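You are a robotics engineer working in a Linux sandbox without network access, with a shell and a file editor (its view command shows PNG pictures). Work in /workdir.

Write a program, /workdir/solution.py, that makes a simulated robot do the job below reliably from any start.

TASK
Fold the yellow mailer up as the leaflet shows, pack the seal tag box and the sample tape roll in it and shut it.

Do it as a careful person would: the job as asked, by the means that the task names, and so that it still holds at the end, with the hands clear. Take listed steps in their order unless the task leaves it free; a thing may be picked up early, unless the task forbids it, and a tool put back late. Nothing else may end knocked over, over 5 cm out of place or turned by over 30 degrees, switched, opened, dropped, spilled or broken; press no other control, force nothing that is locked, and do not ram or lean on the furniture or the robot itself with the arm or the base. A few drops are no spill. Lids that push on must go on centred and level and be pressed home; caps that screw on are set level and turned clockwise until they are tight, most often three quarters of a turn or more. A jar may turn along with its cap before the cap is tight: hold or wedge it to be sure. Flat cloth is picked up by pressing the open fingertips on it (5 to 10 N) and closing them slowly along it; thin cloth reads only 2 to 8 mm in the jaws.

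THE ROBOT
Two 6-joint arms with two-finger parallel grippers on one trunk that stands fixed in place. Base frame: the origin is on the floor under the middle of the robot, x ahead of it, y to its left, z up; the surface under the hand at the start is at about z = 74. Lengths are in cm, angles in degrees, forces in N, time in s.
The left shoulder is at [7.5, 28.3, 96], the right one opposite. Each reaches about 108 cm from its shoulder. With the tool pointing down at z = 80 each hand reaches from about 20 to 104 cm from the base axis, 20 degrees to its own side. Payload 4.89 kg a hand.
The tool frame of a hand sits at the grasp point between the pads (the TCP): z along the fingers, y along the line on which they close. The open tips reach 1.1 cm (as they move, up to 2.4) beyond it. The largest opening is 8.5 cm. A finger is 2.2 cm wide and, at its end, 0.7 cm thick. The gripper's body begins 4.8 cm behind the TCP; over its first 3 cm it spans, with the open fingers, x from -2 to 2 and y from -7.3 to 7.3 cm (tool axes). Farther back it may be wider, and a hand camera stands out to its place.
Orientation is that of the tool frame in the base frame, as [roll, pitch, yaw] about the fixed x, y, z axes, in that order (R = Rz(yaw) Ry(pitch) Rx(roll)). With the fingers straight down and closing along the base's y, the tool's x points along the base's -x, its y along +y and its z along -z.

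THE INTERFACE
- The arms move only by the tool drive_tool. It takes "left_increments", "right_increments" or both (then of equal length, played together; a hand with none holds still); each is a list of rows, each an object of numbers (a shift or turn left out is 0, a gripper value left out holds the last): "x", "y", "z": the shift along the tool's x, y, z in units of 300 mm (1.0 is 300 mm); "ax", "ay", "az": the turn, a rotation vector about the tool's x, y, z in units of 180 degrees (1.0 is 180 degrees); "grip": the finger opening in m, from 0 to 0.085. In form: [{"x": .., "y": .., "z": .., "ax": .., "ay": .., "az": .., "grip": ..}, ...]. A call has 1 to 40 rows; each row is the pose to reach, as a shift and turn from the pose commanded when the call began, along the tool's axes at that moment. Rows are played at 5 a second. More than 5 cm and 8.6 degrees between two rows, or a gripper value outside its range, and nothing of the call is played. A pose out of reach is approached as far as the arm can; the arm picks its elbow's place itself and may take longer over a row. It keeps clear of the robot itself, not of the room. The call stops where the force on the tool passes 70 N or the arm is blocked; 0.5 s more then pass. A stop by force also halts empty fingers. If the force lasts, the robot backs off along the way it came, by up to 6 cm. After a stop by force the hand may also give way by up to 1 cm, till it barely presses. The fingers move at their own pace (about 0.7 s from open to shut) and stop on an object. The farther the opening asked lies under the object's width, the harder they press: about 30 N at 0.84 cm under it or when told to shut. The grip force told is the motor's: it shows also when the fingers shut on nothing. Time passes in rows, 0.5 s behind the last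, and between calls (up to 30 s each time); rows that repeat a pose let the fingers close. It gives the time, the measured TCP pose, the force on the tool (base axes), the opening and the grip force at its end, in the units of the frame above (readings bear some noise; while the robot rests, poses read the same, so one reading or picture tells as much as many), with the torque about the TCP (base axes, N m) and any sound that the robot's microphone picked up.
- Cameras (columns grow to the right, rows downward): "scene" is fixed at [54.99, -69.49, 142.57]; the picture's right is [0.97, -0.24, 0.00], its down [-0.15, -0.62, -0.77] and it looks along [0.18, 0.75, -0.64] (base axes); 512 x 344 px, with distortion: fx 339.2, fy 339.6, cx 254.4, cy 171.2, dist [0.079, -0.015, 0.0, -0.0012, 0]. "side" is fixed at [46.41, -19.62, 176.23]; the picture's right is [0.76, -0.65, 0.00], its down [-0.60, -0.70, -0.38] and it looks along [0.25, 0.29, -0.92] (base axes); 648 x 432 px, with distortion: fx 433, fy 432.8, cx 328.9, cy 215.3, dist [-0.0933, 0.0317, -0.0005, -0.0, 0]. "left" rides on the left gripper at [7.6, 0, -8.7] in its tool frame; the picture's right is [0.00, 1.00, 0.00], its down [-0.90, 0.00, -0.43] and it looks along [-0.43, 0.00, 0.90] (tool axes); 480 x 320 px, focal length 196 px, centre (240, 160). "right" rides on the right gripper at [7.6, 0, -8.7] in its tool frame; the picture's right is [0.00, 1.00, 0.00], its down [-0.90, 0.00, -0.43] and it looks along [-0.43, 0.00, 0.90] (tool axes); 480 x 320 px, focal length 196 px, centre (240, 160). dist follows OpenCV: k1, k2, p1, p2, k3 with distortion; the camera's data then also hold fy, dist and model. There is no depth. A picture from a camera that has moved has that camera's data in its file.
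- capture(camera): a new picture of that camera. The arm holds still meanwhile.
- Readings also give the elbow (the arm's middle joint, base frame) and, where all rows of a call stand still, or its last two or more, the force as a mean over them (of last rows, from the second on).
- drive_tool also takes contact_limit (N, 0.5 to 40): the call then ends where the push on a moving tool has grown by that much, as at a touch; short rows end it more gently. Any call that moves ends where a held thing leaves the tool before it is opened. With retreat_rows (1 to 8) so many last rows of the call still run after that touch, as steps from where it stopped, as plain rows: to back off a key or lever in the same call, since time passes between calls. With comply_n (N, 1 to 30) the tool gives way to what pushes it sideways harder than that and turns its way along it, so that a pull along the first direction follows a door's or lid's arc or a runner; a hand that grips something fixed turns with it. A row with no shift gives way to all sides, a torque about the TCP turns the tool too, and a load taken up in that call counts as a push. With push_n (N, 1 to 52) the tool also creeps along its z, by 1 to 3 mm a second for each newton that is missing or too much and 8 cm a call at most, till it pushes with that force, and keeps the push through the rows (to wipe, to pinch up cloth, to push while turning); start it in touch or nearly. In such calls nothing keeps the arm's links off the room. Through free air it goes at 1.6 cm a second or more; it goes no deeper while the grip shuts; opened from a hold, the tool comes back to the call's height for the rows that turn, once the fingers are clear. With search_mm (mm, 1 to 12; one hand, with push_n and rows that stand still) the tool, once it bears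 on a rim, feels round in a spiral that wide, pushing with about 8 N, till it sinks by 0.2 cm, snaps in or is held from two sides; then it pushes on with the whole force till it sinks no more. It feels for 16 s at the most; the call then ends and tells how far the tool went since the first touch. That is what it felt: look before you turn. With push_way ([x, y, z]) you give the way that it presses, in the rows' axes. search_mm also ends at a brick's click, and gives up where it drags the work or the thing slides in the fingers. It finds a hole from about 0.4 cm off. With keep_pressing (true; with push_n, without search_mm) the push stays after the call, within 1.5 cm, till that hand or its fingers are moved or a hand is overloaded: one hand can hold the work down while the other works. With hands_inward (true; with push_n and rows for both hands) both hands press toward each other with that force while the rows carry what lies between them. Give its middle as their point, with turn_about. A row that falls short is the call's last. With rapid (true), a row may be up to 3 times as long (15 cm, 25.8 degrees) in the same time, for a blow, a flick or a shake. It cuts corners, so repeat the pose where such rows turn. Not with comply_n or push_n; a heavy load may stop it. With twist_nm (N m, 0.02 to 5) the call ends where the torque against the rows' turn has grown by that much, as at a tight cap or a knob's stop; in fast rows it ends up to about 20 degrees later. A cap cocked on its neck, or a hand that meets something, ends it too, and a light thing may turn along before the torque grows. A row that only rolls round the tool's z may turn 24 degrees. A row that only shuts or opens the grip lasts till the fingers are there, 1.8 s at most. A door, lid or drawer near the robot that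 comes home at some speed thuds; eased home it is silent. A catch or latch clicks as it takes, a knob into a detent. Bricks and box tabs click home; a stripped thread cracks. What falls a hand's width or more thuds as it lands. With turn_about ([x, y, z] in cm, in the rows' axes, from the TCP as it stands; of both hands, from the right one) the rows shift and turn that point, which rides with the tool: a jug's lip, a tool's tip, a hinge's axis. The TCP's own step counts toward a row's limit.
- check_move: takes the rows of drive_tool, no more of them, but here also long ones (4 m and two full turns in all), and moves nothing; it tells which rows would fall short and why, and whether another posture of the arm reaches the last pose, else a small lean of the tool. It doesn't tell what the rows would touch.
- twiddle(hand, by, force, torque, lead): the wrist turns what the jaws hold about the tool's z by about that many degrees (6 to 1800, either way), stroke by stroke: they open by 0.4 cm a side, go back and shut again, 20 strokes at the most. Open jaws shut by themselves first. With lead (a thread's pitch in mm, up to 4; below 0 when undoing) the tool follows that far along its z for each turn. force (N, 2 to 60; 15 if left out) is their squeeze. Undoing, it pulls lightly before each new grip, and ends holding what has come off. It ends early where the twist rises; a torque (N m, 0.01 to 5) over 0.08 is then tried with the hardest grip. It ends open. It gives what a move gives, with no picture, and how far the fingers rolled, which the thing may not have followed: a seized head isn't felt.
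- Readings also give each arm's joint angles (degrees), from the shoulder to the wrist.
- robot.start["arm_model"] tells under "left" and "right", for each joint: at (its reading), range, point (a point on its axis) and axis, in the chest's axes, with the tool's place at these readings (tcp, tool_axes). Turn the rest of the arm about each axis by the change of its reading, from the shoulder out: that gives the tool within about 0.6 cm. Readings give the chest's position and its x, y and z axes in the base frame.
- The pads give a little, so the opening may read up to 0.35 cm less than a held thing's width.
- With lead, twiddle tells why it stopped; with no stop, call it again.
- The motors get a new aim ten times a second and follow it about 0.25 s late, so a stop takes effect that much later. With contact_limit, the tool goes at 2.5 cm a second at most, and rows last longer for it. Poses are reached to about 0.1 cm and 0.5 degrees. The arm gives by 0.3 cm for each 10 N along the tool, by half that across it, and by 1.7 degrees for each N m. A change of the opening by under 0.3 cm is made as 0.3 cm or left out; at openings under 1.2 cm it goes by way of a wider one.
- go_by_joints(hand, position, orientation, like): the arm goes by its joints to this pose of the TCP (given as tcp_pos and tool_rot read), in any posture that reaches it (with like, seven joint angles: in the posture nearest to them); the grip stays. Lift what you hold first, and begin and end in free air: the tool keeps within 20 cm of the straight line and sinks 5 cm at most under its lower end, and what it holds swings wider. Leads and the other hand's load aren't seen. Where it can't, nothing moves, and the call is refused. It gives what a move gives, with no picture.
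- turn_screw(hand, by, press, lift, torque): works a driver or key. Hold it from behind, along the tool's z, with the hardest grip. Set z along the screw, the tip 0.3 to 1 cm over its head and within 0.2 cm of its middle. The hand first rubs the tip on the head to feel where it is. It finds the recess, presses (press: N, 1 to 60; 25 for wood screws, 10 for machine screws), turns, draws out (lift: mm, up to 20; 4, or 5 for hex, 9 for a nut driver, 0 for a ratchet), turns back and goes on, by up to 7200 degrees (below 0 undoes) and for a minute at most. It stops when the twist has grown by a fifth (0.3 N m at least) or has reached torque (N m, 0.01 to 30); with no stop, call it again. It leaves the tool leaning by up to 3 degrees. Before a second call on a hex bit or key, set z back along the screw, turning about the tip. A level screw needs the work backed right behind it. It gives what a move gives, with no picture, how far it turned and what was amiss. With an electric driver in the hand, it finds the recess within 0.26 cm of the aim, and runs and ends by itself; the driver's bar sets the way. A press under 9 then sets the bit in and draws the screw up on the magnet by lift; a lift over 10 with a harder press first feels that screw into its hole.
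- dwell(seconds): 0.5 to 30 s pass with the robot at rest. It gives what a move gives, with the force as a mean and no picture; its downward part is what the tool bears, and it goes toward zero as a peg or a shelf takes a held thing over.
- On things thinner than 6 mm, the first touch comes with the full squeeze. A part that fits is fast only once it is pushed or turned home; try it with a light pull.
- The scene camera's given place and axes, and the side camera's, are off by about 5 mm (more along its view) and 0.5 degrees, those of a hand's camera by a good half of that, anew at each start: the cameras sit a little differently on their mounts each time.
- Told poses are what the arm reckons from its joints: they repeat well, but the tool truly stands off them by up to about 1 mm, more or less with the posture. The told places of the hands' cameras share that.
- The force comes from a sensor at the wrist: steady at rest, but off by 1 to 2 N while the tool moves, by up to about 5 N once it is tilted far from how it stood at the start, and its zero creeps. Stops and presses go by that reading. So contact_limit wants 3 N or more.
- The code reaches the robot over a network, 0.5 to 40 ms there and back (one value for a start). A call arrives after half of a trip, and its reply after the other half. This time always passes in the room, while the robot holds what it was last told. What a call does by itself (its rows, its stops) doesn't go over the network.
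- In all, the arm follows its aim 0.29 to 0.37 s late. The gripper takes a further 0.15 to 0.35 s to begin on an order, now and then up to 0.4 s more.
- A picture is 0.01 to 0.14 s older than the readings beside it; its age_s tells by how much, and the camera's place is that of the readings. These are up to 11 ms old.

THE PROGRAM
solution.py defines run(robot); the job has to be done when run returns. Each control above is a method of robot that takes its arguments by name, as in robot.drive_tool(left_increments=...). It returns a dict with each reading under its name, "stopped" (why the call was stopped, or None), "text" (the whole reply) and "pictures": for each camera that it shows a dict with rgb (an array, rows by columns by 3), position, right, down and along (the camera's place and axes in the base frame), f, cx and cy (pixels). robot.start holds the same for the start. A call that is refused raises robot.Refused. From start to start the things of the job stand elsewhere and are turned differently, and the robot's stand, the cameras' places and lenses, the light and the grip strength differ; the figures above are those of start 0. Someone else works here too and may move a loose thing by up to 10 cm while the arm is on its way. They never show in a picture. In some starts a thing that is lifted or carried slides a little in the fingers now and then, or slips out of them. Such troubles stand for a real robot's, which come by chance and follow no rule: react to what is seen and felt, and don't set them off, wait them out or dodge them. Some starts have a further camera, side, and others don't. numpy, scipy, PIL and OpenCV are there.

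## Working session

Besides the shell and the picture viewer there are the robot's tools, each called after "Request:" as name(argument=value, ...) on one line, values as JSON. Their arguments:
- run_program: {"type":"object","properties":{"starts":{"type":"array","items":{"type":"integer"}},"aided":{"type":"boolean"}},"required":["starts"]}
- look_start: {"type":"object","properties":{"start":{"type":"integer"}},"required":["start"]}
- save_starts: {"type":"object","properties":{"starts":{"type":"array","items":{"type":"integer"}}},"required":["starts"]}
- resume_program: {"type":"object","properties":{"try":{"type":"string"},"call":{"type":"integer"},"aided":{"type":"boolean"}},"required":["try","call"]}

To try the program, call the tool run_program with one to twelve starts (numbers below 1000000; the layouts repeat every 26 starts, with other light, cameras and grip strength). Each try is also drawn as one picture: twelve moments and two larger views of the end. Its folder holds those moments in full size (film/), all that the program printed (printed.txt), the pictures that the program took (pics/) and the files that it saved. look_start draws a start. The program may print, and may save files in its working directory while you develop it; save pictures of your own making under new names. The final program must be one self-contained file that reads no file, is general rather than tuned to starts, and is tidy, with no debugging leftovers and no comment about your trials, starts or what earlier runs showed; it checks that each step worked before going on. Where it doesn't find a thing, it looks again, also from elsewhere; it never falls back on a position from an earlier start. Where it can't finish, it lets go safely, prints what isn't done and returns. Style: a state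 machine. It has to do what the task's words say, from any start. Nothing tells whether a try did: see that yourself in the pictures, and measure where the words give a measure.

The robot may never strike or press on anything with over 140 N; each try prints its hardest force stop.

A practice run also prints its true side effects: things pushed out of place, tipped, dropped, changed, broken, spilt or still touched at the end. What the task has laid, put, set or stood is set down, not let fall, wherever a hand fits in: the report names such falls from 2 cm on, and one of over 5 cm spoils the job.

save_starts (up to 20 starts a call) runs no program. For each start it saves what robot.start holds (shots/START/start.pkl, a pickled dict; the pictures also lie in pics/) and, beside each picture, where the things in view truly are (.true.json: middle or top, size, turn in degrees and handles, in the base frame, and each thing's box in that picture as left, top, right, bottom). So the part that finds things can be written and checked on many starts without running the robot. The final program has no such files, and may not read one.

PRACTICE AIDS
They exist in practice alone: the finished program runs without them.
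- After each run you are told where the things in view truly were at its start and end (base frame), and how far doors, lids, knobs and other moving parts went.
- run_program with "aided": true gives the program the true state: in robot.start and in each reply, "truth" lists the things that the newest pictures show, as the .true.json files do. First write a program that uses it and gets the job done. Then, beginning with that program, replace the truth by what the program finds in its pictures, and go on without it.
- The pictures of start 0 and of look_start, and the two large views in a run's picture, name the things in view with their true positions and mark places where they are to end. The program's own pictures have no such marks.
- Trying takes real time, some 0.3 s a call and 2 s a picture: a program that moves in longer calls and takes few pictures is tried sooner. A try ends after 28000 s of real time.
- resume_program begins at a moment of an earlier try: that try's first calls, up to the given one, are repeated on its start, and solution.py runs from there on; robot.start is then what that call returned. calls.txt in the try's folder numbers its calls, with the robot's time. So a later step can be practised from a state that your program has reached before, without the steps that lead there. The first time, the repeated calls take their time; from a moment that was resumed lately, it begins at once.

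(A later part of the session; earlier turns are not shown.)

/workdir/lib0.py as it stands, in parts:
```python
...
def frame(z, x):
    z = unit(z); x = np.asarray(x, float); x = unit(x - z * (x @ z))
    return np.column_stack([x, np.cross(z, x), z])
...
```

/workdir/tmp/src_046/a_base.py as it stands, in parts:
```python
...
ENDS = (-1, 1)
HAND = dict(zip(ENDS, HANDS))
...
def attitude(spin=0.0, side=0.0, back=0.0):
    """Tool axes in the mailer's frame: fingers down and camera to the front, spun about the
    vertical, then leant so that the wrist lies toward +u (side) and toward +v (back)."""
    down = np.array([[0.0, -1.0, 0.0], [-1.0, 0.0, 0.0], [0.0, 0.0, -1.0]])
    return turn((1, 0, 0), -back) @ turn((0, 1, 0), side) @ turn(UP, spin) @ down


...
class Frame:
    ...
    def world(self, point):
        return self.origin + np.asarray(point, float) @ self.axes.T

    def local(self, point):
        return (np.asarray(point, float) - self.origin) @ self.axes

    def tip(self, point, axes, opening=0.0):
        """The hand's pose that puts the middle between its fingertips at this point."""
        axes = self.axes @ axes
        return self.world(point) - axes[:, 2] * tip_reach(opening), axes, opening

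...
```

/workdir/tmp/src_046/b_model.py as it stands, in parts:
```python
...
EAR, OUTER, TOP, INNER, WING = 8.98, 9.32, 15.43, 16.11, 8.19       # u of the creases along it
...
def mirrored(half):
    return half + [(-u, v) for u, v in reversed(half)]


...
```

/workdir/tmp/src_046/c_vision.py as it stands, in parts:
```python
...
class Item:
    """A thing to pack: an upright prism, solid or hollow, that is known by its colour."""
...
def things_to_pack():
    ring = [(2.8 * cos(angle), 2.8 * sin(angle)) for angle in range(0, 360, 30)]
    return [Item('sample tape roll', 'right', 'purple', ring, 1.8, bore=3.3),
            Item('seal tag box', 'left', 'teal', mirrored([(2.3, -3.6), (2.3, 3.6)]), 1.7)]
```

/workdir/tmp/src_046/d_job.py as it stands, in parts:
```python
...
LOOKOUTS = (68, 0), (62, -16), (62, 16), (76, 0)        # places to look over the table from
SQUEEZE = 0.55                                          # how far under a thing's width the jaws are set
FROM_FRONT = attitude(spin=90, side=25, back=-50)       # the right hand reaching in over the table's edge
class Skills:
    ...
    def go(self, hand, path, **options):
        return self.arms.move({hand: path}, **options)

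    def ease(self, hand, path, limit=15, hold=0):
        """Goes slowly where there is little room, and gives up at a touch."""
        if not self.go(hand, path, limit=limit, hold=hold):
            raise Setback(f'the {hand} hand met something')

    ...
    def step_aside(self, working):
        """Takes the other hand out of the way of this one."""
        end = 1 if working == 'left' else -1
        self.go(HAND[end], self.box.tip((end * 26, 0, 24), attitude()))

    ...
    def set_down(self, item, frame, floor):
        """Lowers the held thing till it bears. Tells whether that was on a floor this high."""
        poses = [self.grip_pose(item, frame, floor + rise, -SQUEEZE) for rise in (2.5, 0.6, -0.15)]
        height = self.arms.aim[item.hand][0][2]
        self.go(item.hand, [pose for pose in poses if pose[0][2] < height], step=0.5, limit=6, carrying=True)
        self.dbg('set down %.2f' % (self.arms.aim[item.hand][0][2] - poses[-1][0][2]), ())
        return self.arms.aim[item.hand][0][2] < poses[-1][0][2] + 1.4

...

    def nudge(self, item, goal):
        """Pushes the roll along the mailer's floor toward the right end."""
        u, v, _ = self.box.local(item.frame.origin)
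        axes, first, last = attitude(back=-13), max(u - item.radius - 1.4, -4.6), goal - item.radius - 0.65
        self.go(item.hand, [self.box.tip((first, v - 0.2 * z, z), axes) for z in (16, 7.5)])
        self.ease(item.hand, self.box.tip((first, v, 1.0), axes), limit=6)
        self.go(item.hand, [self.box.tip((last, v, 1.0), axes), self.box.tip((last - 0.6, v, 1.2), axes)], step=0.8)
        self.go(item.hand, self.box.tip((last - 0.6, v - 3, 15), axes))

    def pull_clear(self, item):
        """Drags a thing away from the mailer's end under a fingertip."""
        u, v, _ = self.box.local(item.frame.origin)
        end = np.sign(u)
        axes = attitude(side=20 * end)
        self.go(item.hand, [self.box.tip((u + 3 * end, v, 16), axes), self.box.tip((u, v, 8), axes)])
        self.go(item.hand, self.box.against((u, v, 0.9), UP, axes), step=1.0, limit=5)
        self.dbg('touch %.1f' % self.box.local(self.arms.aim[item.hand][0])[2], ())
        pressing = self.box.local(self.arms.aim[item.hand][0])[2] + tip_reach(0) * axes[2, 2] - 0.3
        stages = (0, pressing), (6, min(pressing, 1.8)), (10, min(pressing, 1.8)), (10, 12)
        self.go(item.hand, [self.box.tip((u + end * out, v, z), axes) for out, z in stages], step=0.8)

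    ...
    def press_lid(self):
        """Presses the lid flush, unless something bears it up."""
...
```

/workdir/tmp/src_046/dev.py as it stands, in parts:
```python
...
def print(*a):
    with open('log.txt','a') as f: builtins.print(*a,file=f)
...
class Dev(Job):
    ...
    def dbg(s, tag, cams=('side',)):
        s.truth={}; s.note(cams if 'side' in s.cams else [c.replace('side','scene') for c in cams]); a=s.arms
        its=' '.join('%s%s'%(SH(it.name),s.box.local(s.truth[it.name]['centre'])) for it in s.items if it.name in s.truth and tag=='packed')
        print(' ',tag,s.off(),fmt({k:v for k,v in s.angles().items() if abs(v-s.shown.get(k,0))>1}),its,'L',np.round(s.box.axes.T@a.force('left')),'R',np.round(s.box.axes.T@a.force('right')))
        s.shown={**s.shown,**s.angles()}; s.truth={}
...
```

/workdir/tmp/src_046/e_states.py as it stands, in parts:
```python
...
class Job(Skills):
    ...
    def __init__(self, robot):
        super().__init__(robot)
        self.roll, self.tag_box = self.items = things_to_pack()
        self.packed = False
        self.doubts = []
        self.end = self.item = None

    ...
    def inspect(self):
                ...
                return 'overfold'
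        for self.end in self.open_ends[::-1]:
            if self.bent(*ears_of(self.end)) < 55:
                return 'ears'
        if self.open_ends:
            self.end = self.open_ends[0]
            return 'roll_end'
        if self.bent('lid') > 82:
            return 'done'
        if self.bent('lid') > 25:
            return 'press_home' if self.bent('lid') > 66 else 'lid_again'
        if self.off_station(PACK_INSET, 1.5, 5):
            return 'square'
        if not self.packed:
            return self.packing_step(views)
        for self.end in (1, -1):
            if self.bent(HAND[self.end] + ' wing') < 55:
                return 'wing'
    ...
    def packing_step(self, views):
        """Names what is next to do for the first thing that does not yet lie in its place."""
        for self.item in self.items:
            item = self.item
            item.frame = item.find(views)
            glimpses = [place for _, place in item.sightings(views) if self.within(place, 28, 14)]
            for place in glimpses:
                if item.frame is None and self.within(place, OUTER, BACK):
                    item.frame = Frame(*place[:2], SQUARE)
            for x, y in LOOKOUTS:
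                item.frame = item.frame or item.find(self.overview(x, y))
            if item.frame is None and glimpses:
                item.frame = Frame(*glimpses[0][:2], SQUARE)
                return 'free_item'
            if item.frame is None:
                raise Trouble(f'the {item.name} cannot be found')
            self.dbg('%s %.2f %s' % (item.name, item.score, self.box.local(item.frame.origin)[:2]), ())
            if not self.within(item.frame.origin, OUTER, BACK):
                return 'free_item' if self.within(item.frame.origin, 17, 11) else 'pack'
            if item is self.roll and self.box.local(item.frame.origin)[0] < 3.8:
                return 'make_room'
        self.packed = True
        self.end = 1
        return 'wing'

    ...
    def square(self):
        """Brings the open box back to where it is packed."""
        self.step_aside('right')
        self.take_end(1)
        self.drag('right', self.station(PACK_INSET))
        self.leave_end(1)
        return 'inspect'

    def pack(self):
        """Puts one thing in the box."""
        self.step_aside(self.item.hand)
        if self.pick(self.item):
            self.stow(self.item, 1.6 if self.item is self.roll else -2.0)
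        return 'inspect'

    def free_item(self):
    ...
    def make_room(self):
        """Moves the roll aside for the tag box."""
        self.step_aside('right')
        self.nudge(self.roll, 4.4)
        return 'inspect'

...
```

```bash
cd /workdir; cmp solution.py tmp/final_046.py && echo same; for d in runs/047_*; do echo -n "$d "; awk '{printf "%s", substr($4,1,1)}' $d/calls.txt | sed -E 's/d/./g' | python3 -c "
import sys,itertools
s=sys.stdin.read()
print(' '.join((str(len(list(g))) if k=='.' else k*len(list(g))) for k,g in itertools.groupby(s)))"; done
python3 - <<'P'
import glob
from PIL import Image, ImageDraw
ds=sorted(glob.glob('runs/047_*'))
W=Image.new('RGB',(480*4,320*2))
for i,d in enumerate(ds):
    fs=sorted(glob.glob(d+'/pics/*.png'))
    im=Image.open(fs[-1]).convert('RGB').crop((150,60,390,220)).resize((480,320),Image.LANCZOS)
    ImageDraw.Draw(im).text((4,4),fs[-1][5:],fill=(255,0,0))
    W.paste(im,((i%4)*480,(i//4)*320))
W.save('tmp/end047.png')
P
sed -n 924,1088p solution.py
```

```text
same
runs/047_start105 1 cc 1 c 8 cc 5 cc 5 cc 1 cc 1 cc 1 cc 14 c 6 c 8 cc 12 cc 12 c 4 cc 12 c 4 cc 19 c 4 cc 15 c 4 cc 2 c 8 cc 6 cc 2 c 8 cc 10 cc 10 cc 12 cc 12 cc
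runs/047_start106 1 cc 1 c 8 cc 5 cc 5 cc 5 cc 1 cc 1 cc 1 cc 14 c 6 c 8 cc 12 cc 12 c 4 cc 12 c 4 cc 19 c 4 cc 15 c 4 cc 2 c 6 cc 2 c 8 cc 6 cc 2 c 8 cc 10 cc 10 cc 12 cc 12 cc
runs/047_start108 1 cc 1 c 8 cc 5 cc 5 cc 5 cc 5 cc 1 cc 1 cc 1 cc 14 c 6 c 8 cc 12 cc 12 c 4 cc 12 c 4 cc 19 c 4 cc 15 c 4 cc 2 c 8 cc 6 cc 2 c 8 cc 10 cc 10 cc 12 cc 12 cc
runs/047_start109 1 cc 1 c 8 c 8 cc 5 cc 5 cc 1 cc 1 cc 1 cc 14 c 6 c 8 cc 12 cc 12 c 4 cc 12 c 4 cc 19 c 4 cc 15 c 4 cc 2 c 8 cc 6 cc 2 c 6 cc 2 c 8 cc 10 cc 10 cc 12 cc 13 cc
runs/047_start111 1 cc 5 cc 5 cc 5 cc 1 cc 1 cc 1 cc 14 c 6 c 8 cc 12 cc 12 c 4 cc 12 c 4 cc 19 c 4 cc 15 c 4 cc 2 c 8 cc 6 cc 2 c 8 cc 10 cc 10 cc 12 cc 12 cc
runs/047_start112 1 cc 5 cc 5 cc 5 cc 1 cc 1 cc 1 cc 14 c 6 c 8 cc 12 cc 12 c 4 cc 12 c 4 cc 19 c 4 cc 15 c 4 cc 2 c 8 cc 6 cc 2 c 8 cc 10 cc 10 cc 12 cc 12 cc
runs/047_start113 1 cc 1 c 8 cc 5 cc 5 cc 5 cc 1 cc 1 cc 1 cc 14 c 6 c 8 cc 12 cc 12 c 4 cc 12 c 4 cc 19 c 4 cc 15 c 4 cc 2 c 8 cc 6 cc 2 c 8 cc 10 cc 10 cc 12 cc 12 cc
runs/047_start114 1 cc 1 c 8 c 8 cc 5 cc 5 cc 5 cc 1 cc 1 cc 1 cc 14 c 6 c 8 cc 12 cc 12 c 4 cc 12 c 4 cc 19 c 4 cc 15 c 4 cc 2 c 8 cc 6 cc 2 c 8 cc 10 cc 10 cc 12 cc 12 cc
        self.go(hand, box.tip((end * 22, -4, 14), attitude(side=20 * end)))

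    def lift_flap(self, end):
        """Lifts the end flap from under the table's edge till it stands against the ears."""
        box, hand = self.box, HAND[end]
        outer = hand + ' outer'
        axes = attitude(spin=90 * end, side=10 * end, back=-47)
        self.go(hand, [box.tip((end * 20, -6, 12), attitude(spin=70 * end, side=10 * end, back=-20)),
                       box.tip((end * 20, -6.5, 2), attitude(spin=90 * end, side=10 * end, back=-38))], step=2.5)
        way_under = (-6.3, -1.2), (-5.2, -2.2), (-4, -2.2)
        self.ease(hand, [box.tip((end * 20, v, z), axes) for v, z in way_under], limit=10)

        def raised(angle):
            spin, side, back, u, v = interpolate(angle, (30, 90, 10, -47, 20, -4.8), (55, 74, 32, -38, 20, -4.8),
                                           (72, 40, 28, -25, 20.3, -3.2), (90, 0, 12, -15, 20.6, -1.5))
            return box.under(*on_panel(outer, end * u, v, {outer: angle}), attitude(end * spin, end * side, back), 1.9)
        self.go(hand, [raised(x) for x in steps(0, 90, 5)], step=1.4, swing=7)

    def astride(self, end, z, opening, side=0.0):
        """The pose of this end's hand with the end wall between its fingers and their tips this high."""
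        v, back = interpolate(z, (2.1, 3.0, -36), (3.6, -0.7, -15), (8, -1.5, -15))
        return self.box.tip((end * EAR, v, z), attitude(side=end * side, back=back), opening)

    def roll_flap(self, end):
        """Tips the upright flap over the ears and brings it down between the fingers."""
        self.go(HAND[end], [self.astride(end, 9.8, 0, 8), self.astride(end, 8.3, 6, 8)], step=0.3, hold=3)
        self.go(HAND[end], [self.astride(end, 3.6, 6, 6), self.astride(end, 1.9, 6)], step=0.7)

    def catch_flap(self, end):
        """Takes a flap that has sprung half open between the fingers again."""
        def around(angle, opening, out=0.0):
            axes = attitude(side=end * (105 - angle), back=-15)
            point, normal = on_panel(HAND[end] + ' outer', end * (OUTER + 4.3), -1, {HAND[end] + ' outer': angle})
            return self.box.tip(point + 0.2 * normal + end * opening / 2 * axes[:, 1] - out * axes[:, 2], axes, opening)
        rest = np.clip(self.bent(HAND[end] + ' outer') - 6, 38, 70)
        self.go(HAND[end], [self.box.tip((end * 22, -3, 18), attitude(side=end * 30), 7), around(rest, 7, 7)], step=3)
        self.ease(HAND[end], around(rest, 7))
        self.go(HAND[end], [around(a, 7) for a in steps(rest, 88, 6)] + [around(88, 4.2)], step=0.4, swing=4)
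        self.go(HAND[end], self.astride(end, 1.9, 4.5), step=0.5, swing=4)

    def latch_flap(self, end):
        """Squeezes the rolled flap onto the ears and bears down till its tab clicks. Gives the angle
        at which the flap should now stand."""
        hand, clicks = HAND[end], self.arms.clicks
        for squeeze, depth in (0.4, -0.6), (0.4, -1.0), (0.0, -1.0), (0.6, -1.1):
            closing = (1.9, 4.5), (1.9, 3.0), (2.0, 1.8), (2.1, squeeze, 2)
            self.go(hand, [self.astride(end, *stage) for stage in closing], step=0.1, hold=5)
            thickness = self.arms.opening(hand)
            if 0.75 < thickness < 1.25:
                self.go(hand, self.astride(end, depth, squeeze, 2), step=0.2, hold=4)
                self.go(hand, self.astride(end, 1.7, squeeze, 2), step=0.5)
            if thickness < 0.75 or self.arms.clicks > clicks:
                break
        self.go(hand, self.astride(end, 1.9, 2.6), hold=3)
        self.go(hand, [self.astride(end, z, 2.6) for z in (3.6, 10)], step=2)
        return 90 if self.arms.clicks > clicks else 50 if thickness > 0.75 else 0

    def holding_end(self, end, rise, opening):
        """The pose of this end's hand astride its finished end wall."""
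        return self.box.tip((end * EAR, -1.6 - 0.4 * rise, 3.2 + rise), attitude(back=-25), opening)

    def take_end(self, end):
        """Holds the mailer by a finished end wall."""
        self.go(HAND[end], [self.holding_end(end, rise, 3.4) for rise in (12, 4.8)], step=3)
        self.ease(HAND[end], self.holding_end(end, 0, 3.4))
        self.pinch(HAND[end], self.holding_end(end, 0, 0), 0.6, 1.6)

    def leave_end(self, end):
        self.go(HAND[end], self.holding_end(end, 0, 2.6), hold=3)
        clear = self.box.tip((end * 24, -8, 16), attitude(back=-10))
        self.go(HAND[end], [self.holding_end(end, 5, 2.6), clear], step=3)

    def fold_wing(self, end):
        """Overfolds a wing of the upright lid with a fingertip."""
        box, hand = self.box, HAND[end]
        wing = hand + ' wing'

        def push(angle, gap=0.0):
            lid = interpolate(angle, (0, 0), (25, 8), (90, 0), (160, -6))[0]
            point, normal = on_panel(wing, end * 12.3, 16.6, {'back': 89, 'lid': lid, wing: angle})
            lean = interpolate(angle, (0, 18), (90, -5), (160, -28))[0]
            return box.against(point + gap * normal, normal, attitude(side=55 * end, back=lean))
        self.go(hand, [box.tip((end * 22, 2, 14), attitude(side=45 * end)),
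                       box.tip((end * 18, 9, 13), attitude(side=55 * end, back=18)), push(-10, 1.0)])
        self.go(hand, [push(a) for a in steps(-10, 162, 12)], step=1.0, hold=8)
        clear = box.tip((end * 15, -2, 12), attitude(side=55 * end))
        self.go(hand, [push(a, 0.3) for a in steps(162, 85, 15)] + [clear], step=2)
        self.folds[wing] = 88
        self.go(hand, box.tip((end * 22, -6, 16), attitude(side=15 * end)))

    def crease_tuck(self):
        """Takes the tuck by its faces and bends it just so far that its spring will hold the lid shut."""
        box = self.box

        def grip(tuck, opening, out=0.0):
            lid = -15 * min(1, tuck / 100)
            axes, shift = placement('tuck', {'back': 89, 'lid': lid, 'tuck': tuck})
            return box.tip(axes @ vec(4, TUCK + 2.0 + out, HINGE_Z) + shift,
                           attitude(spin=90, back=1 - lid - tuck), opening)
        self.go('right', [box.tip((16, -2, 26), attitude(spin=45)), grip(0, 5, 6), grip(0, 5)], step=3)
        self.pinch('right', grip(0, 0), 0.15, 0.6)
        self.go('right', [grip(a, 0) for a in steps(0, 108, 6)], swing=6, hold=3)
        self.go('right', [grip(a, 0) for a in steps(108, 58, 7)])
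        self.go('right', grip(58, 3), hold=3)
        self.go('right', grip(58, 3, 6), step=2)
        self.folds['tuck'] = 56

    def spanning(self, front, back):
        """The right hand's pose with its fingertips at these two points."""
        _, run, climb = back - front
        return self.box.tip((front + back) / 2, attitude(spin=90, back=-np.degrees(np.arctan2(climb, run))),
                            np.hypot(run, climb))

    def squeeze_tuck(self):
        """Folds the tuck under the lid between the right hand's fingers, with the lid half way down."""
        def squeezing(lid, tuck, reach, rise=0.0):
            front, hinge, corner = on_tuck(lid, tuck, reach), on_lid(lid, 0), on_lid(lid, TUCK - LID)
            width = max(np.interp(front[2], (hinge[2], corner[2]), (hinge[1], corner[1])) - front[1], 4.2)
            return self.spanning(front + rise * UP, front + vec(0, width, rise))
        ajar, rest = max(self.bent('lid'), 0), max(self.bent('tuck'), 56)
        self.go('right', [self.box.tip((6, -2, 27), attitude(spin=90, back=-20), 4), squeezing(ajar, rest, 3.8, 4)])
        path = [squeezing(ajar + lid, max(tuck, rest), 3.8) for lid, tuck in ((0, 56), (4, 75), (9, 92), (15, 108))]
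        self.go('right', path + [squeezing(lid, 112, 3.4) for lid in steps(min(ajar + 20, 42), 42, 5)], step=0.7)

    def swing_lid_down(self):
        """Guides the squeezed tuck in behind the front wall, lets it go there and bears the lid down."""
        def guiding(lid, tuck, reach):
            return self.spanning(on_tuck(lid, tuck, reach), on_lid(lid, 5.8))

        def bearing(lid):
            return self.spanning(on_lid(lid, 5.8) - vec(0, 7, 0), on_lid(lid, 5.8))
        stages = (50, 114, 3.1), (57, 116, 2.9), (63, 116, 2.7), (69, 113, 2.45), (75, 109, 2.2)
        self.go('right', [guiding(*stage) for stage in stages], step=0.3, swing=3, hold=2)
        self.go('right', bearing(78), step=0.25, swing=3, hold=2)
        self.go('right', bearing(95), step=0.25, hold=2)
        self.go('right', self.arms.shifted('right', 6 * UP), step=0.7)
        self.folds.update({'lid': 90, 'tuck': 90})

    def hold_corner(self):
        """Pins the mailer by the top of its left front corner, which the lid leaves free."""
        self.press('left', -8.6, FRONT, attitude(side=-45), 13, height=6.3)

    def open_lid(self):
        """Hooks a fingertip under the tuck and bends the lid back, so that it stands nearly upright again."""
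        axes = attitude(side=65)

        def lifting(lid, out=0.0):
            edge, normal = on_panel('tuck', 7.76 + out, TUCK + 2.2, {**self.folds, 'lid': lid})
            return self.box.under(edge - CARD * normal, -normal, axes, 2.2)
        first = self.bent('lid') + 7
        self.go('right', [self.box.tip((24, -6, 16), attitude(side=40)), lifting(first, 6)])
        self.ease('right', lifting(first))
        self.go('right', [lifting(lid) for lid in steps(first, -32, 6)], step=1.2, hold=8)
        self.go('right', [lifting(lid) for lid in steps(-32, 20, 8)] + [lifting(20, 7)], step=2)
        self.folds['lid'] = 2

    def press_lid(self):
        """Presses the lid flush, unless something bears it up."""
        poses = [self.box.tip((0, -3.4, z), attitude(spin=90)) for z in (13, 9, 6.05)]
        self.go('right', poses[:2], step=2, hold=2)
        self.go('right', poses[2], limit=14)
        self.go('right', poses[0], step=1.5)
        self.folds['lid'] = 90
```

View /workdir/tmp/end047.png

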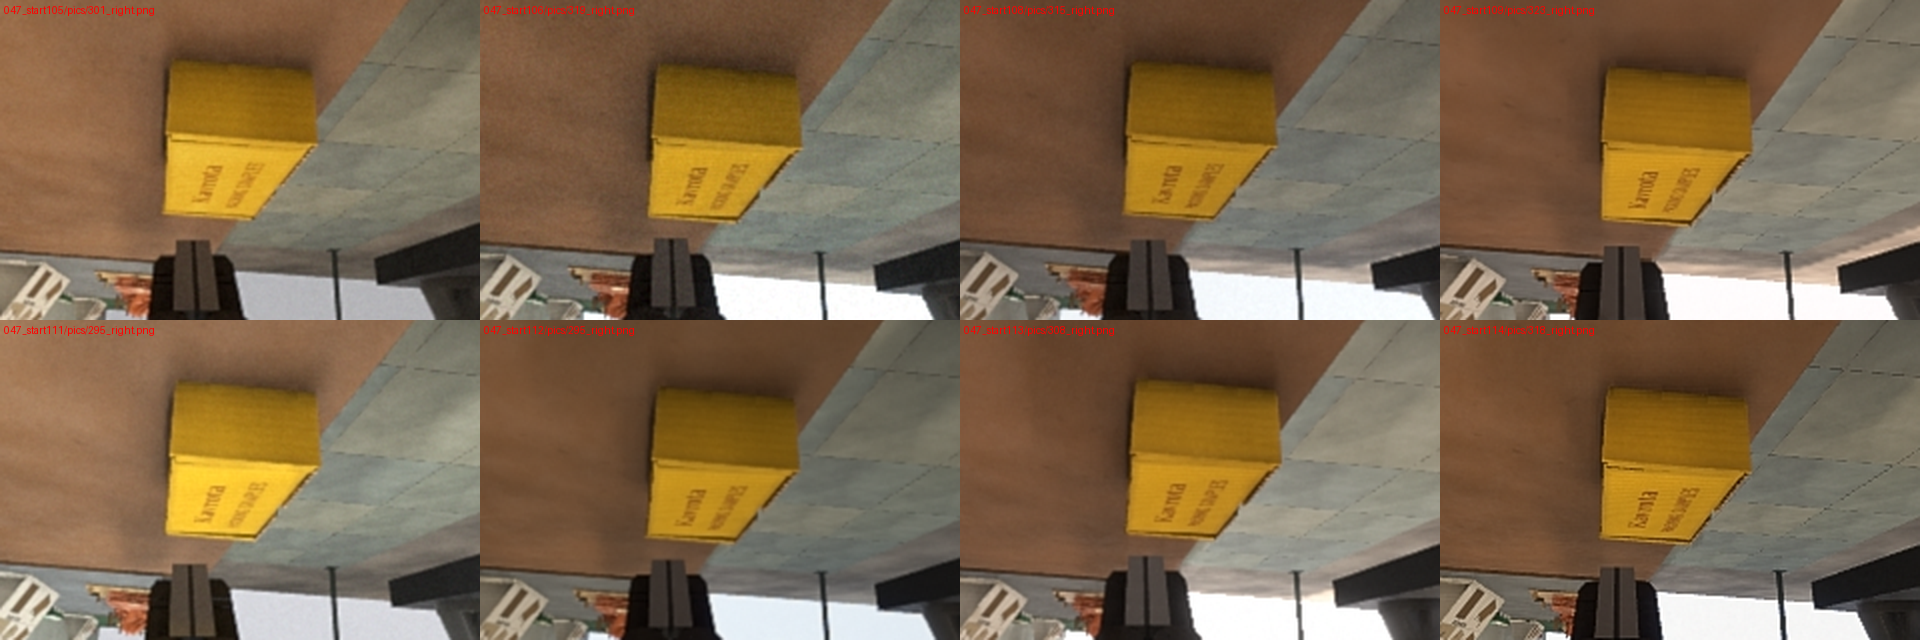

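```bash
cd /workdir; cat build.sh; cat src/dev.py; grep -n "self.dbg\|self.show\|self.cmp\|self.record\|self.score\|job = Dev\|job.enter" src/[a-z]_*.py; sed -n 243,250p solution.py; sed -n 70,90p solution.py; sed -n 124,139p solution.py
```

```text
#!/bin/bash
cd /workdir; for f in src/[a-z]_*.py src/dev.py exp.py; do cat $f; echo; echo; done > solution.py; python3 -m py_compile solution.py; date
import pickle
np.set_printoptions(suppress=True, precision=2, linewidth=200)
import builtins
def print(*a):
    with open('log.txt','a') as f: builtins.print(*a,file=f)
PIV={'front wall':(0,-5.16),'back wall':(0,5.16),'left outer wall':(-9.32,0),'right outer wall':(9.32,0)}
def SH(n): return ''.join(w[0] for w in n.split()) if ' ' in n else n
def fmt(d): return ' '.join('%s=%s'%kv for kv in sorted(d.items()))
class Dev(Job):
    truth={}; count=0; state=''
    def __init__(s,robot):
        robot=Counting(robot); super().__init__(robot); s.robot=robot; s.pics=[]; s.truth={}; s.aided='truth' in robot.start
        s.cams=[c for c in ('side','scene') if c in robot.start.get('pictures',{})] or ['side','scene']
        def picture(camera):
            r=robot.capture(camera=camera); s.take(r); s.pics.append((camera,r['pictures'][camera],dict(s.arms.aim))); return r['pictures'][camera]
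        s.arms.picture=picture
    def take(s,r):
        t=r.get('truth')
        if t:
            for x in (t['things'] if isinstance(t, dict) else t): s.truth[x['name']] = x
    def note(s, cams):
        if s.aided:
            for c in cams:
                if c in s.cams or c in HANDS: s.take(s.robot.capture(camera=c))
    def record(s,views):
        if s.folds: s.note(('side',) if 'side' in s.cams else ('scene',))
        s.count+=1; f=s.true_pose()
        pickle.dump(dict(state=s.state,pics=s.pics,truth=s.truth,true=f and (f.x,f.y,f.yaw),box=s.box and (s.box.x,s.box.y,s.box.yaw),folds=dict(s.folds),doubts=s.doubts,open_ends=list(s.open_ends),edge=s.edge and (s.edge.x,s.edge.y,s.edge.yaw),call=CALLS[0],mount=s.mount,packed=s.packed,angles=s.angles()),open('look%02d.pkl'%s.count,'wb'))
        s.pics=[]; s.last=s.truth; s.truth={}
    def angles(s): return {SH(n.replace('yellow mailer ', '')): round(t['now']) for n, t in s.truth.items() if 'now' in t and abs(t['now'])>1}
    def true_pose(s):
        m=s.truth.get('yellow mailer'); A=[];B=[]
        for n,uv in PIV.items():
            t=s.truth.get('yellow mailer '+n)
            if t: A.append(uv);B.append(t['pivot'][:2])
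        if m: A.append((0,0)); B.append(m['centre'][:2])
        if len(A)<2: return m and Frame(*m['centre'][:2],m['yaw'])
        A=np.array(A);B=np.array(B);A0=A-A.mean(0);B0=B-B.mean(0)
        yaw=np.degrees(np.arctan2((A0[:,0]*B0[:,1]-A0[:,1]*B0[:,0]).sum(),(A0*B0).sum()))
        return Frame(*(B.mean(0)-turn(UP,yaw)[:2,:2]@A.mean(0)),yaw)
    def off(s):
        f=s.true_pose(); m=s.truth.get('yellow mailer',{})
        return 'd%s %.1f%s'%(s.box.local(f.origin)[:2],wrap(f.yaw-s.box.yaw),' t%s'%m['tilt'] if m.get('tilt') else '') if f and s.box else ''
    def cmp(s,tag,items=False):
        s.truth=s.last; out=''
        if items:
            out='edge '+('%.2f %.1f'%(s.edge.x,s.edge.yaw) if s.edge else 'none')
            for it in s.items:
                t=s.truth.get(it.name); out+=' | %.2f '%it.score
                if it.frame: out+='(%.0f %.0f)'%(it.frame.x,it.frame.y)+(' %s'%(t['centre'][:2]-it.frame.origin[:2]) if t else '')
        print('*%d'%s.count,tag,s.box and '(%.1f %.1f %.1f)'%(s.box.x,s.box.y,s.box.yaw),s.off(),fmt(s.angles()),out); s.truth={}
    def dbg(s, tag, cams=('side',)):
        s.truth={}; s.note(cams if 'side' in s.cams else [c.replace('side','scene') for c in cams]); a=s.arms
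        its=' '.join('%s%s'%(SH(it.name),s.box.local(s.truth[it.name]['centre'])) for it in s.items if it.name in s.truth and tag=='packed')
        print(' ',tag,s.off(),fmt({k:v for k,v in s.angles().items() if abs(v-s.shown.get(k,0))>1}),its,'L',np.round(s.box.axes.T@a.force('left')),'R',np.round(s.box.axes.T@a.force('right')))
        s.shown={**s.shown,**s.angles()}; s.truth={}
    shown={}
    def first_state(s): return 'survey'
    def enter(s,state):
        s.state=state
        if state!='inspect': print('==',state,s.end if state in('ears','roll_end','wing') else '','t=%d'%s.arms.reply['t'],'c=%d'%CALLS[0])
CALLS=[0]
_drive=Arms.drive
def _d(s,plan,**k):
    _drive(s,plan,**k); t=s.reply['text']
    if s.reply['stopped'] and 'limit' not in k or 'passed its limit' in t: print('   STOP',s.reply['stopped'][:100])
    for l in t.split('\n'):
        if l.strip() and not l.startswith(('t:','left_','right_','chest','truth','stopped','played','left joints','right joints','stops so far')): print('   #',l[:160])
Arms.drive=_d
class Counting:
    def __init__(s,r): s.r=r; s.start=r.start; s.Refused=r.Refused
    def __getattr__(s,n):
        def f(**k): CALLS[0]+=1; return getattr(s.r,n)(**k)
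        return f
Job.show=lambda *a: None

Arms.dbg=lambda s,h,a: s.reply['stopped'] or print('   # resync',h,'%.1f'%a)
src/a_base.py:210:                    self.dbg(hand, astray)
src/c_vision.py:294:        self.score = score
src/d_job.py:29:        self.dbg('pinched %.2f' % self.arms.opening(hand), ())
src/d_job.py:50:        self.record(views)
src/d_job.py:123:        self.dbg('grip %.2f %.1f' % (self.arms.opening(item.hand), self.arms.reply[item.hand + '_grip_force']), ())
src/d_job.py:138:        self.dbg('set down %.2f' % (self.arms.aim[item.hand][0][2] - poses[-1][0][2]), ())
src/d_job.py:173:        self.dbg('touch %.1f' % self.box.local(self.arms.aim[item.hand][0])[2], ())
src/d_job.py:198:        self.dbg('lifted')
src/d_job.py:209:        self.show({'back': angle}, 'tuck' if v > 21 else 'lid back')
src/d_job.py:214:        self.show({'front': angle}, 'front')
src/d_job.py:231:        self.dbg('lid up')
src/d_job.py:240:        self.dbg('front up')
src/d_job.py:251:        self.dbg('back over')
src/d_job.py:260:        self.show({'front': angle}, 'front')
src/d_job.py:272:        self.dbg('front upright')
src/d_job.py:297:        self.dbg('back pushed')
src/d_job.py:300:        self.dbg('back free')
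src/d_job.py:312:                self.show({ear: angle, 'back': 85}, ear)
src/d_job.py:318:            self.dbg('ear over')
src/d_job.py:337:            self.show({outer: angle}, hand + ' inner')
src/d_job.py:340:        self.dbg('lift')
src/d_job.py:344:        self.show(dict.fromkeys(flap_of(end), 90), ' '.join(flap_of(end)))
src/d_job.py:352:        self.dbg('in')
src/d_job.py:359:            self.show({**dict.fromkeys(flap_of(end), 55), HAND[end] + ' outer': angle}, ' '.join(flap_of(end)))
src/d_job.py:365:        self.dbg('caught')
src/d_job.py:367:        self.dbg('in')
src/d_job.py:377:            self.dbg('pinch %.1f %.1f' % (thickness, self.arms.reply[hand + '_grip_force']))
src/d_job.py:380:                self.dbg('down %.2f' % self.box.local(self.arms.measured(hand)[0] + 2.4 * self.arms.measured(hand)[1][:, 2])[2])
src/d_job.py:386:        self.dbg('free')
src/d_job.py:412:            self.show({'lid': lid, wing: angle}, wing)
src/d_job.py:418:        self.dbg('wing over')
src/d_job.py:431:            self.show({'lid': lid, 'tuck': tuck}, 'tuck')
src/d_job.py:437:        self.dbg('tuck over')
src/d_job.py:452:            self.show({'lid': lid, 'tuck': tuck}, 'tuck lid')
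src/d_job.py:460:        self.dbg('lid 42')
src/d_job.py:465:            self.show({'lid': lid, 'tuck': tuck}, 'tuck lid')
src/d_job.py:469:            self.show({'lid': lid, 'tuck': 180 - lid}, 'tuck lid')
src/d_job.py:473:        self.dbg('lid 74')
src/d_job.py:475:        self.dbg('lid 78')
src/d_job.py:477:        self.dbg('down')
src/d_job.py:490:            self.show({'lid': lid}, 'tuck')
src/d_job.py:497:        self.dbg('lid back')
src/d_job.py:506:        self.dbg('pressed')
src/e_states.py:28:            self.cmp('survey %.2f' % match, items=True)
src/e_states.py:89:        self.cmp('calibrated edge %.2f %.2f' % (self.edge.x, self.edge.yaw))
src/e_states.py:107:        self.cmp_doubts = self.doubts
src/e_states.py:109:        self.cmp('seen %.2f %s' % (match, ' '.join('%s=%d' % (SH(n), folds.get(n, 0)) for n in dict.fromkeys(free + [d[0] for d in self.cmp_doubts]))))
src/e_states.py:172:            self.dbg('%s %.2f %s' % (item.name, item.score, self.box.local(item.frame.origin)[:2]), ())
src/e_states.py:358:    job = Dev(robot); state = job.first_state()
src/e_states.py:361:        job.enter(state)
HINGE_Z = CARD / 2
SQUARE = -90.0                          # the heading with the front wall toward the robot
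PIVOT, SWEEP = vec(0, 3.6, 0), 23.7     # middle and radius of the least circle round the blank
FAR_LIMIT = 96.0                        # x of the far side of the work area


def mirrored(half):
    return half + [(-u, v) for u, v in reversed(half)]


def attitude(spin=0.0, side=0.0, back=0.0):
    """Tool axes in the mailer's frame: fingers down and camera to the front, spun about the
    vertical, then leant so that the wrist lies toward +u (side) and toward +v (back)."""
    down = np.array([[0.0, -1.0, 0.0], [-1.0, 0.0, 0.0], [0.0, 0.0, -1.0]])
    return turn((1, 0, 0), -back) @ turn((0, 1, 0), side) @ turn(UP, spin) @ down


def tip_reach(opening):
    """How far the fingertips stand beyond the TCP at this opening."""
    return np.sqrt(32.5 - (opening / 2 - 0.47) ** 2) - 3.27


def tip_extent(axes, direction, opening=0.0):
    """How far the corners of the fingertips stand out from their middle in this direction."""
    along = np.abs(axes.T @ direction)
    return 1.05 * along[0] + (opening / 2 + 0.62) * along[1]


def to_numbers(pose):

    def tip(self, point, axes, opening=0.0):
        """The hand's pose that puts the middle between its fingertips at this point."""
        axes = self.axes @ axes
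        return self.world(point) - axes[:, 2] * tip_reach(opening), axes, opening

    def against(self, point, normal, axes, opening=0.0):
        """The hand's pose whose fingertips just touch the plane through this point."""
        normal = unit(normal)
        return self.tip(np.asarray(point, float) + normal * tip_extent(axes, normal, opening), axes, opening)

    def under(self, edge, normal, axes, overlap):
        """The shut hand's pose that bears a panel's edge, or its face once the fingers point at it."""
        wrist = -axes[:, 2]
        return self.against(edge - overlap * wrist + max(0, overlap * wrist @ normal) * normal, normal, axes)
```

```bash
cd /workdir; grep -n "" runs/047_start113/calls.txt | sed -n '178,192p;258,263p' | cut -d: -f2 | tr '\n' ';'; echo; ls runs/047_start113; ls runs/047_start113/pics | grep png | tail -22 | tr '\n' ' '; sed -n 236,250p solution.py
```

```text
178 466.3 s drive_tool;179 468.8 s drive_tool;180 468.8 s capture;181 470.7 s drive_tool;182 472.4 s drive_tool;183 474.9 s drive_tool;184 479.2 s drive_tool;185 483.4 s drive_tool;186 485.3 s drive_tool;187 487.0 s drive_tool;188 489.1 s drive_tool;189 489.1 s capture;190 489.2 s capture;191 491.4 s drive_tool;192 493.7 s drive_tool;258 647.5 s drive_tool;259 649.4 s drive_tool;260 651.1 s drive_tool;261 655.8 s drive_tool;262 655.8 s capture;263 655.8 s capture;
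calls.txt
film
film.png
pics
printed.txt
solution.py
185_right.png 190_left.png 191_right.png 209_left.png 214_left.png 215_right.png 218_right.png 228_left.png 229_right.png 237_left.png 238_right.png 241_left.png 251_left.png 252_right.png 264_left.png 265_right.png 277_left.png 278_right.png 292_left.png 293_right.png 307_left.png 308_right.png         return self.robot.capture(camera=camera)['pictures'][camera]


# ---------------------------------------------------------------------------------------- the mailer

FRONT, BACK, LID, TUCK = -5.16, 5.16, 11.26, 21.23                  # v of the creases across the blank
EAR, OUTER, TOP, INNER, WING = 8.98, 9.32, 15.43, 16.11, 8.19       # u of the creases along it
HINGE_Z = CARD / 2
SQUARE = -90.0                          # the heading with the front wall toward the robot
PIVOT, SWEEP = vec(0, 3.6, 0), 23.7     # middle and radius of the least circle round the blank
FAR_LIMIT = 96.0                        # x of the far side of the work area


def mirrored(half):
    return half + [(-u, v) for u, v in reversed(half)]
```

```bash
cd /workdir; ls tmp | tr '\n' ' ' | head -c 2500; echo; python3 - <<'P'
import re
def sub(f, a, b):
    s=open(f).read(); assert s.count(a)==1,(f,a,s.count(a)); open(f,'w').write(s.replace(a,b))
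c,d,e='src/c_vision.py','src/d_job.py','src/e_states.py'
sub(c,"""    return [Item('sample tape roll', 'right', 'purple', ring, 1.8, bore=3.3),
            Item('seal tag box', 'left', 'teal', mirrored([(2.3, -3.6), (2.3, 3.6)]), 1.7)]""",
"""    return [Item('seal tag box', 'left', 'teal', mirrored([(2.3, -3.6), (2.3, 3.6)]), 1.7),
            Item('sample tape roll', 'right', 'purple', ring, 1.8, bore=3.3)]""")
sub(d,"""SQUEEZE = 0.55  ""","""PACK_LIMIT = WING - 0.8                                 # how far out in u things may lie and clear the wings
SQUEEZE = 0.55  """)
sub(d,"""Tells whether that was on a floor this high.""","""Tells whether that was on a floor this high, or on a flat thing there.""")
sub(d,"poses[-1][0][2] + 1.4","poses[-1][0][2] + 2.4")
s=open(d).read()
i=s.index("    def nudge("); j=s.index("    def pull_clear(")
print(s[i:j])
s=s[:i]+'''    def span(self, item):
        """The least and the greatest u that a thing covers."""
        us = [self.box.local(corner)[0] for corner in item.frame.world(item.footprint)]
        return min(us), max(us)

    def nudge(self, item):
        """Pushes a thing along the mailer's floor toward the left end."""
        (left, right), v = self.span(item), self.box.local(item.frame.origin)[1]
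        axes, first, last = attitude(back=-13), min(right + 2.2, 4.6), right - left - PACK_LIMIT + 1.0
        self.go(item.hand, [self.box.tip((first, v - 0.2 * z, z), axes) for z in (16, 7.5)])
        self.ease(item.hand, self.box.tip((first, v, 1.0), axes), limit=6)
        self.go(item.hand, [self.box.tip((last, v, 1.0), axes), self.box.tip((last + 0.6, v, 1.2), axes)], step=0.8)
        self.go(item.hand, self.box.tip((last + 0.6, v - 3, 15), axes))

'''+s[j:]
i=s.index("    def press_lid(")
print(s[i:])
s=s[:i]+'''    def press_top(self, end, u, v):
        """Presses the shut mailer's top flush at this place with one end's hand, unless something bears it up."""
        hand, poses = HAND[end], [self.box.tip((u, v, z), attitude(spin=90 * end)) for z in (13, 9, 6.05)]
        self.step_aside(hand)
        self.go(hand, poses[:2], step=2, hold=2)
        self.go(hand, poses[2], limit=14)
        self.dbg('pressed')
        self.go(hand, poses[0], step=1.5)
'''
open(d,'w').write(s)
sub(e,"self.roll, self.tag_box = self.items","self.tag_box, self.roll = self.items")
sub(e,"        self.packed = False\n","        self.packed = self.seated = False\n        self.nudges_left = 2\n")
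sub(e,"            return 'done'\n","            return 'done' if self.seated else 'seat_ends'\n")
sub(e,"""            if item is self.roll and self.box.local(item.frame.origin)[0] < 3.8:
                return 'make_room'
""","""            if self.nudges_left and self.span(item)[0] > 0.7 - PACK_LIMIT:
                return 'make_room'
            self.nudges_left = 0
""")
sub(e,'''        """Moves the roll aside for the tag box."""
        self.step_aside('right')
        self.nudge(self.roll, 4.4)
''','''        """Moves the tag box aside for the roll."""
        self.nudges_left -= 1
        self.step_aside('left')
        self.nudge(self.tag_box)
''')
sub(e,'''        self.step_aside('right')
        self.press_lid()
        return 'inspect'
''','''        self.press_top(1, 0, -3.4)
        self.folds['lid'] = 90
        return 'inspect'

    def seat_ends(self):
        """Presses both end walls home, since holding the mailer by them can ease them up."""
        self.doubts = [['lid'], ['tuck']]
        for end in ENDS:
            self.press_top(end, end * OUTER, 0)
        self.seated = True
        return 'inspect'
''')
P
grep -n "item.score" src/e_states.py; ./build.sh
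```

```text
a.png col.py end046.png end046b.png end047.png final_046.py geo.py geo2.py lay.py lay0.png lay1.png lk.py m.png m0.png m1.png m2.png poses.json ref.npy retry046.png src_033 src_034pre src_036pre src_039 src_042 src_044 src_046 t1.py t2.py t3.py watch.py 
    def nudge(self, item, goal):
        """Pushes the roll along the mailer's floor toward the right end."""
        u, v, _ = self.box.local(item.frame.origin)
        axes, first, last = attitude(back=-13), max(u - item.radius - 1.4, -4.6), goal - item.radius - 0.65
        self.go(item.hand, [self.box.tip((first, v - 0.2 * z, z), axes) for z in (16, 7.5)])
        self.ease(item.hand, self.box.tip((first, v, 1.0), axes), limit=6)
        self.go(item.hand, [self.box.tip((last, v, 1.0), axes), self.box.tip((last - 0.6, v, 1.2), axes)], step=0.8)
        self.go(item.hand, self.box.tip((last - 0.6, v - 3, 15), axes))


    def press_lid(self):
        """Presses the lid flush, unless something bears it up."""
        poses = [self.box.tip((0, -3.4, z), attitude(spin=90)) for z in (13, 9, 6.05)]
        self.go('right', poses[:2], step=2, hold=2)
        self.go('right', poses[2], limit=14)
        self.dbg('pressed')
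        self.go('right', poses[0], step=1.5)
        self.folds['lid'] = 90

173:            self.dbg('%s %.2f %s' % (item.name, item.score, self.box.local(item.frame.origin)[:2]), ())
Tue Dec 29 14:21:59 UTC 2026
```

```bash
cd /workdir; python3 - <<'P'
e='src/e_states.py'
s=open(e).read()
s=s.replace("self.dbg('%s %.2f %s' % (item.name, item.score, self.box.local(item.frame.origin)[:2]), ())","self.dbg('%s %.2f %s %.0f %s' % (item.name, item.score, self.box.local(item.frame.origin)[:2], item.frame.yaw - self.box.yaw, np.round(self.span(item), 2)), ())")
s=s.replace("        self.nudge(self.tag_box)\n","        self.nudge(self.tag_box)\n        self.dbg('packed', ('side', 'left'))\n")
s=s.replace("else -2.0)\n","else -2.0)\n        self.dbg('packed', ('side', self.item.hand))\n")
open(e,'w').write(s)
P
./build.sh
```

```text
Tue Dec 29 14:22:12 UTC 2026
```

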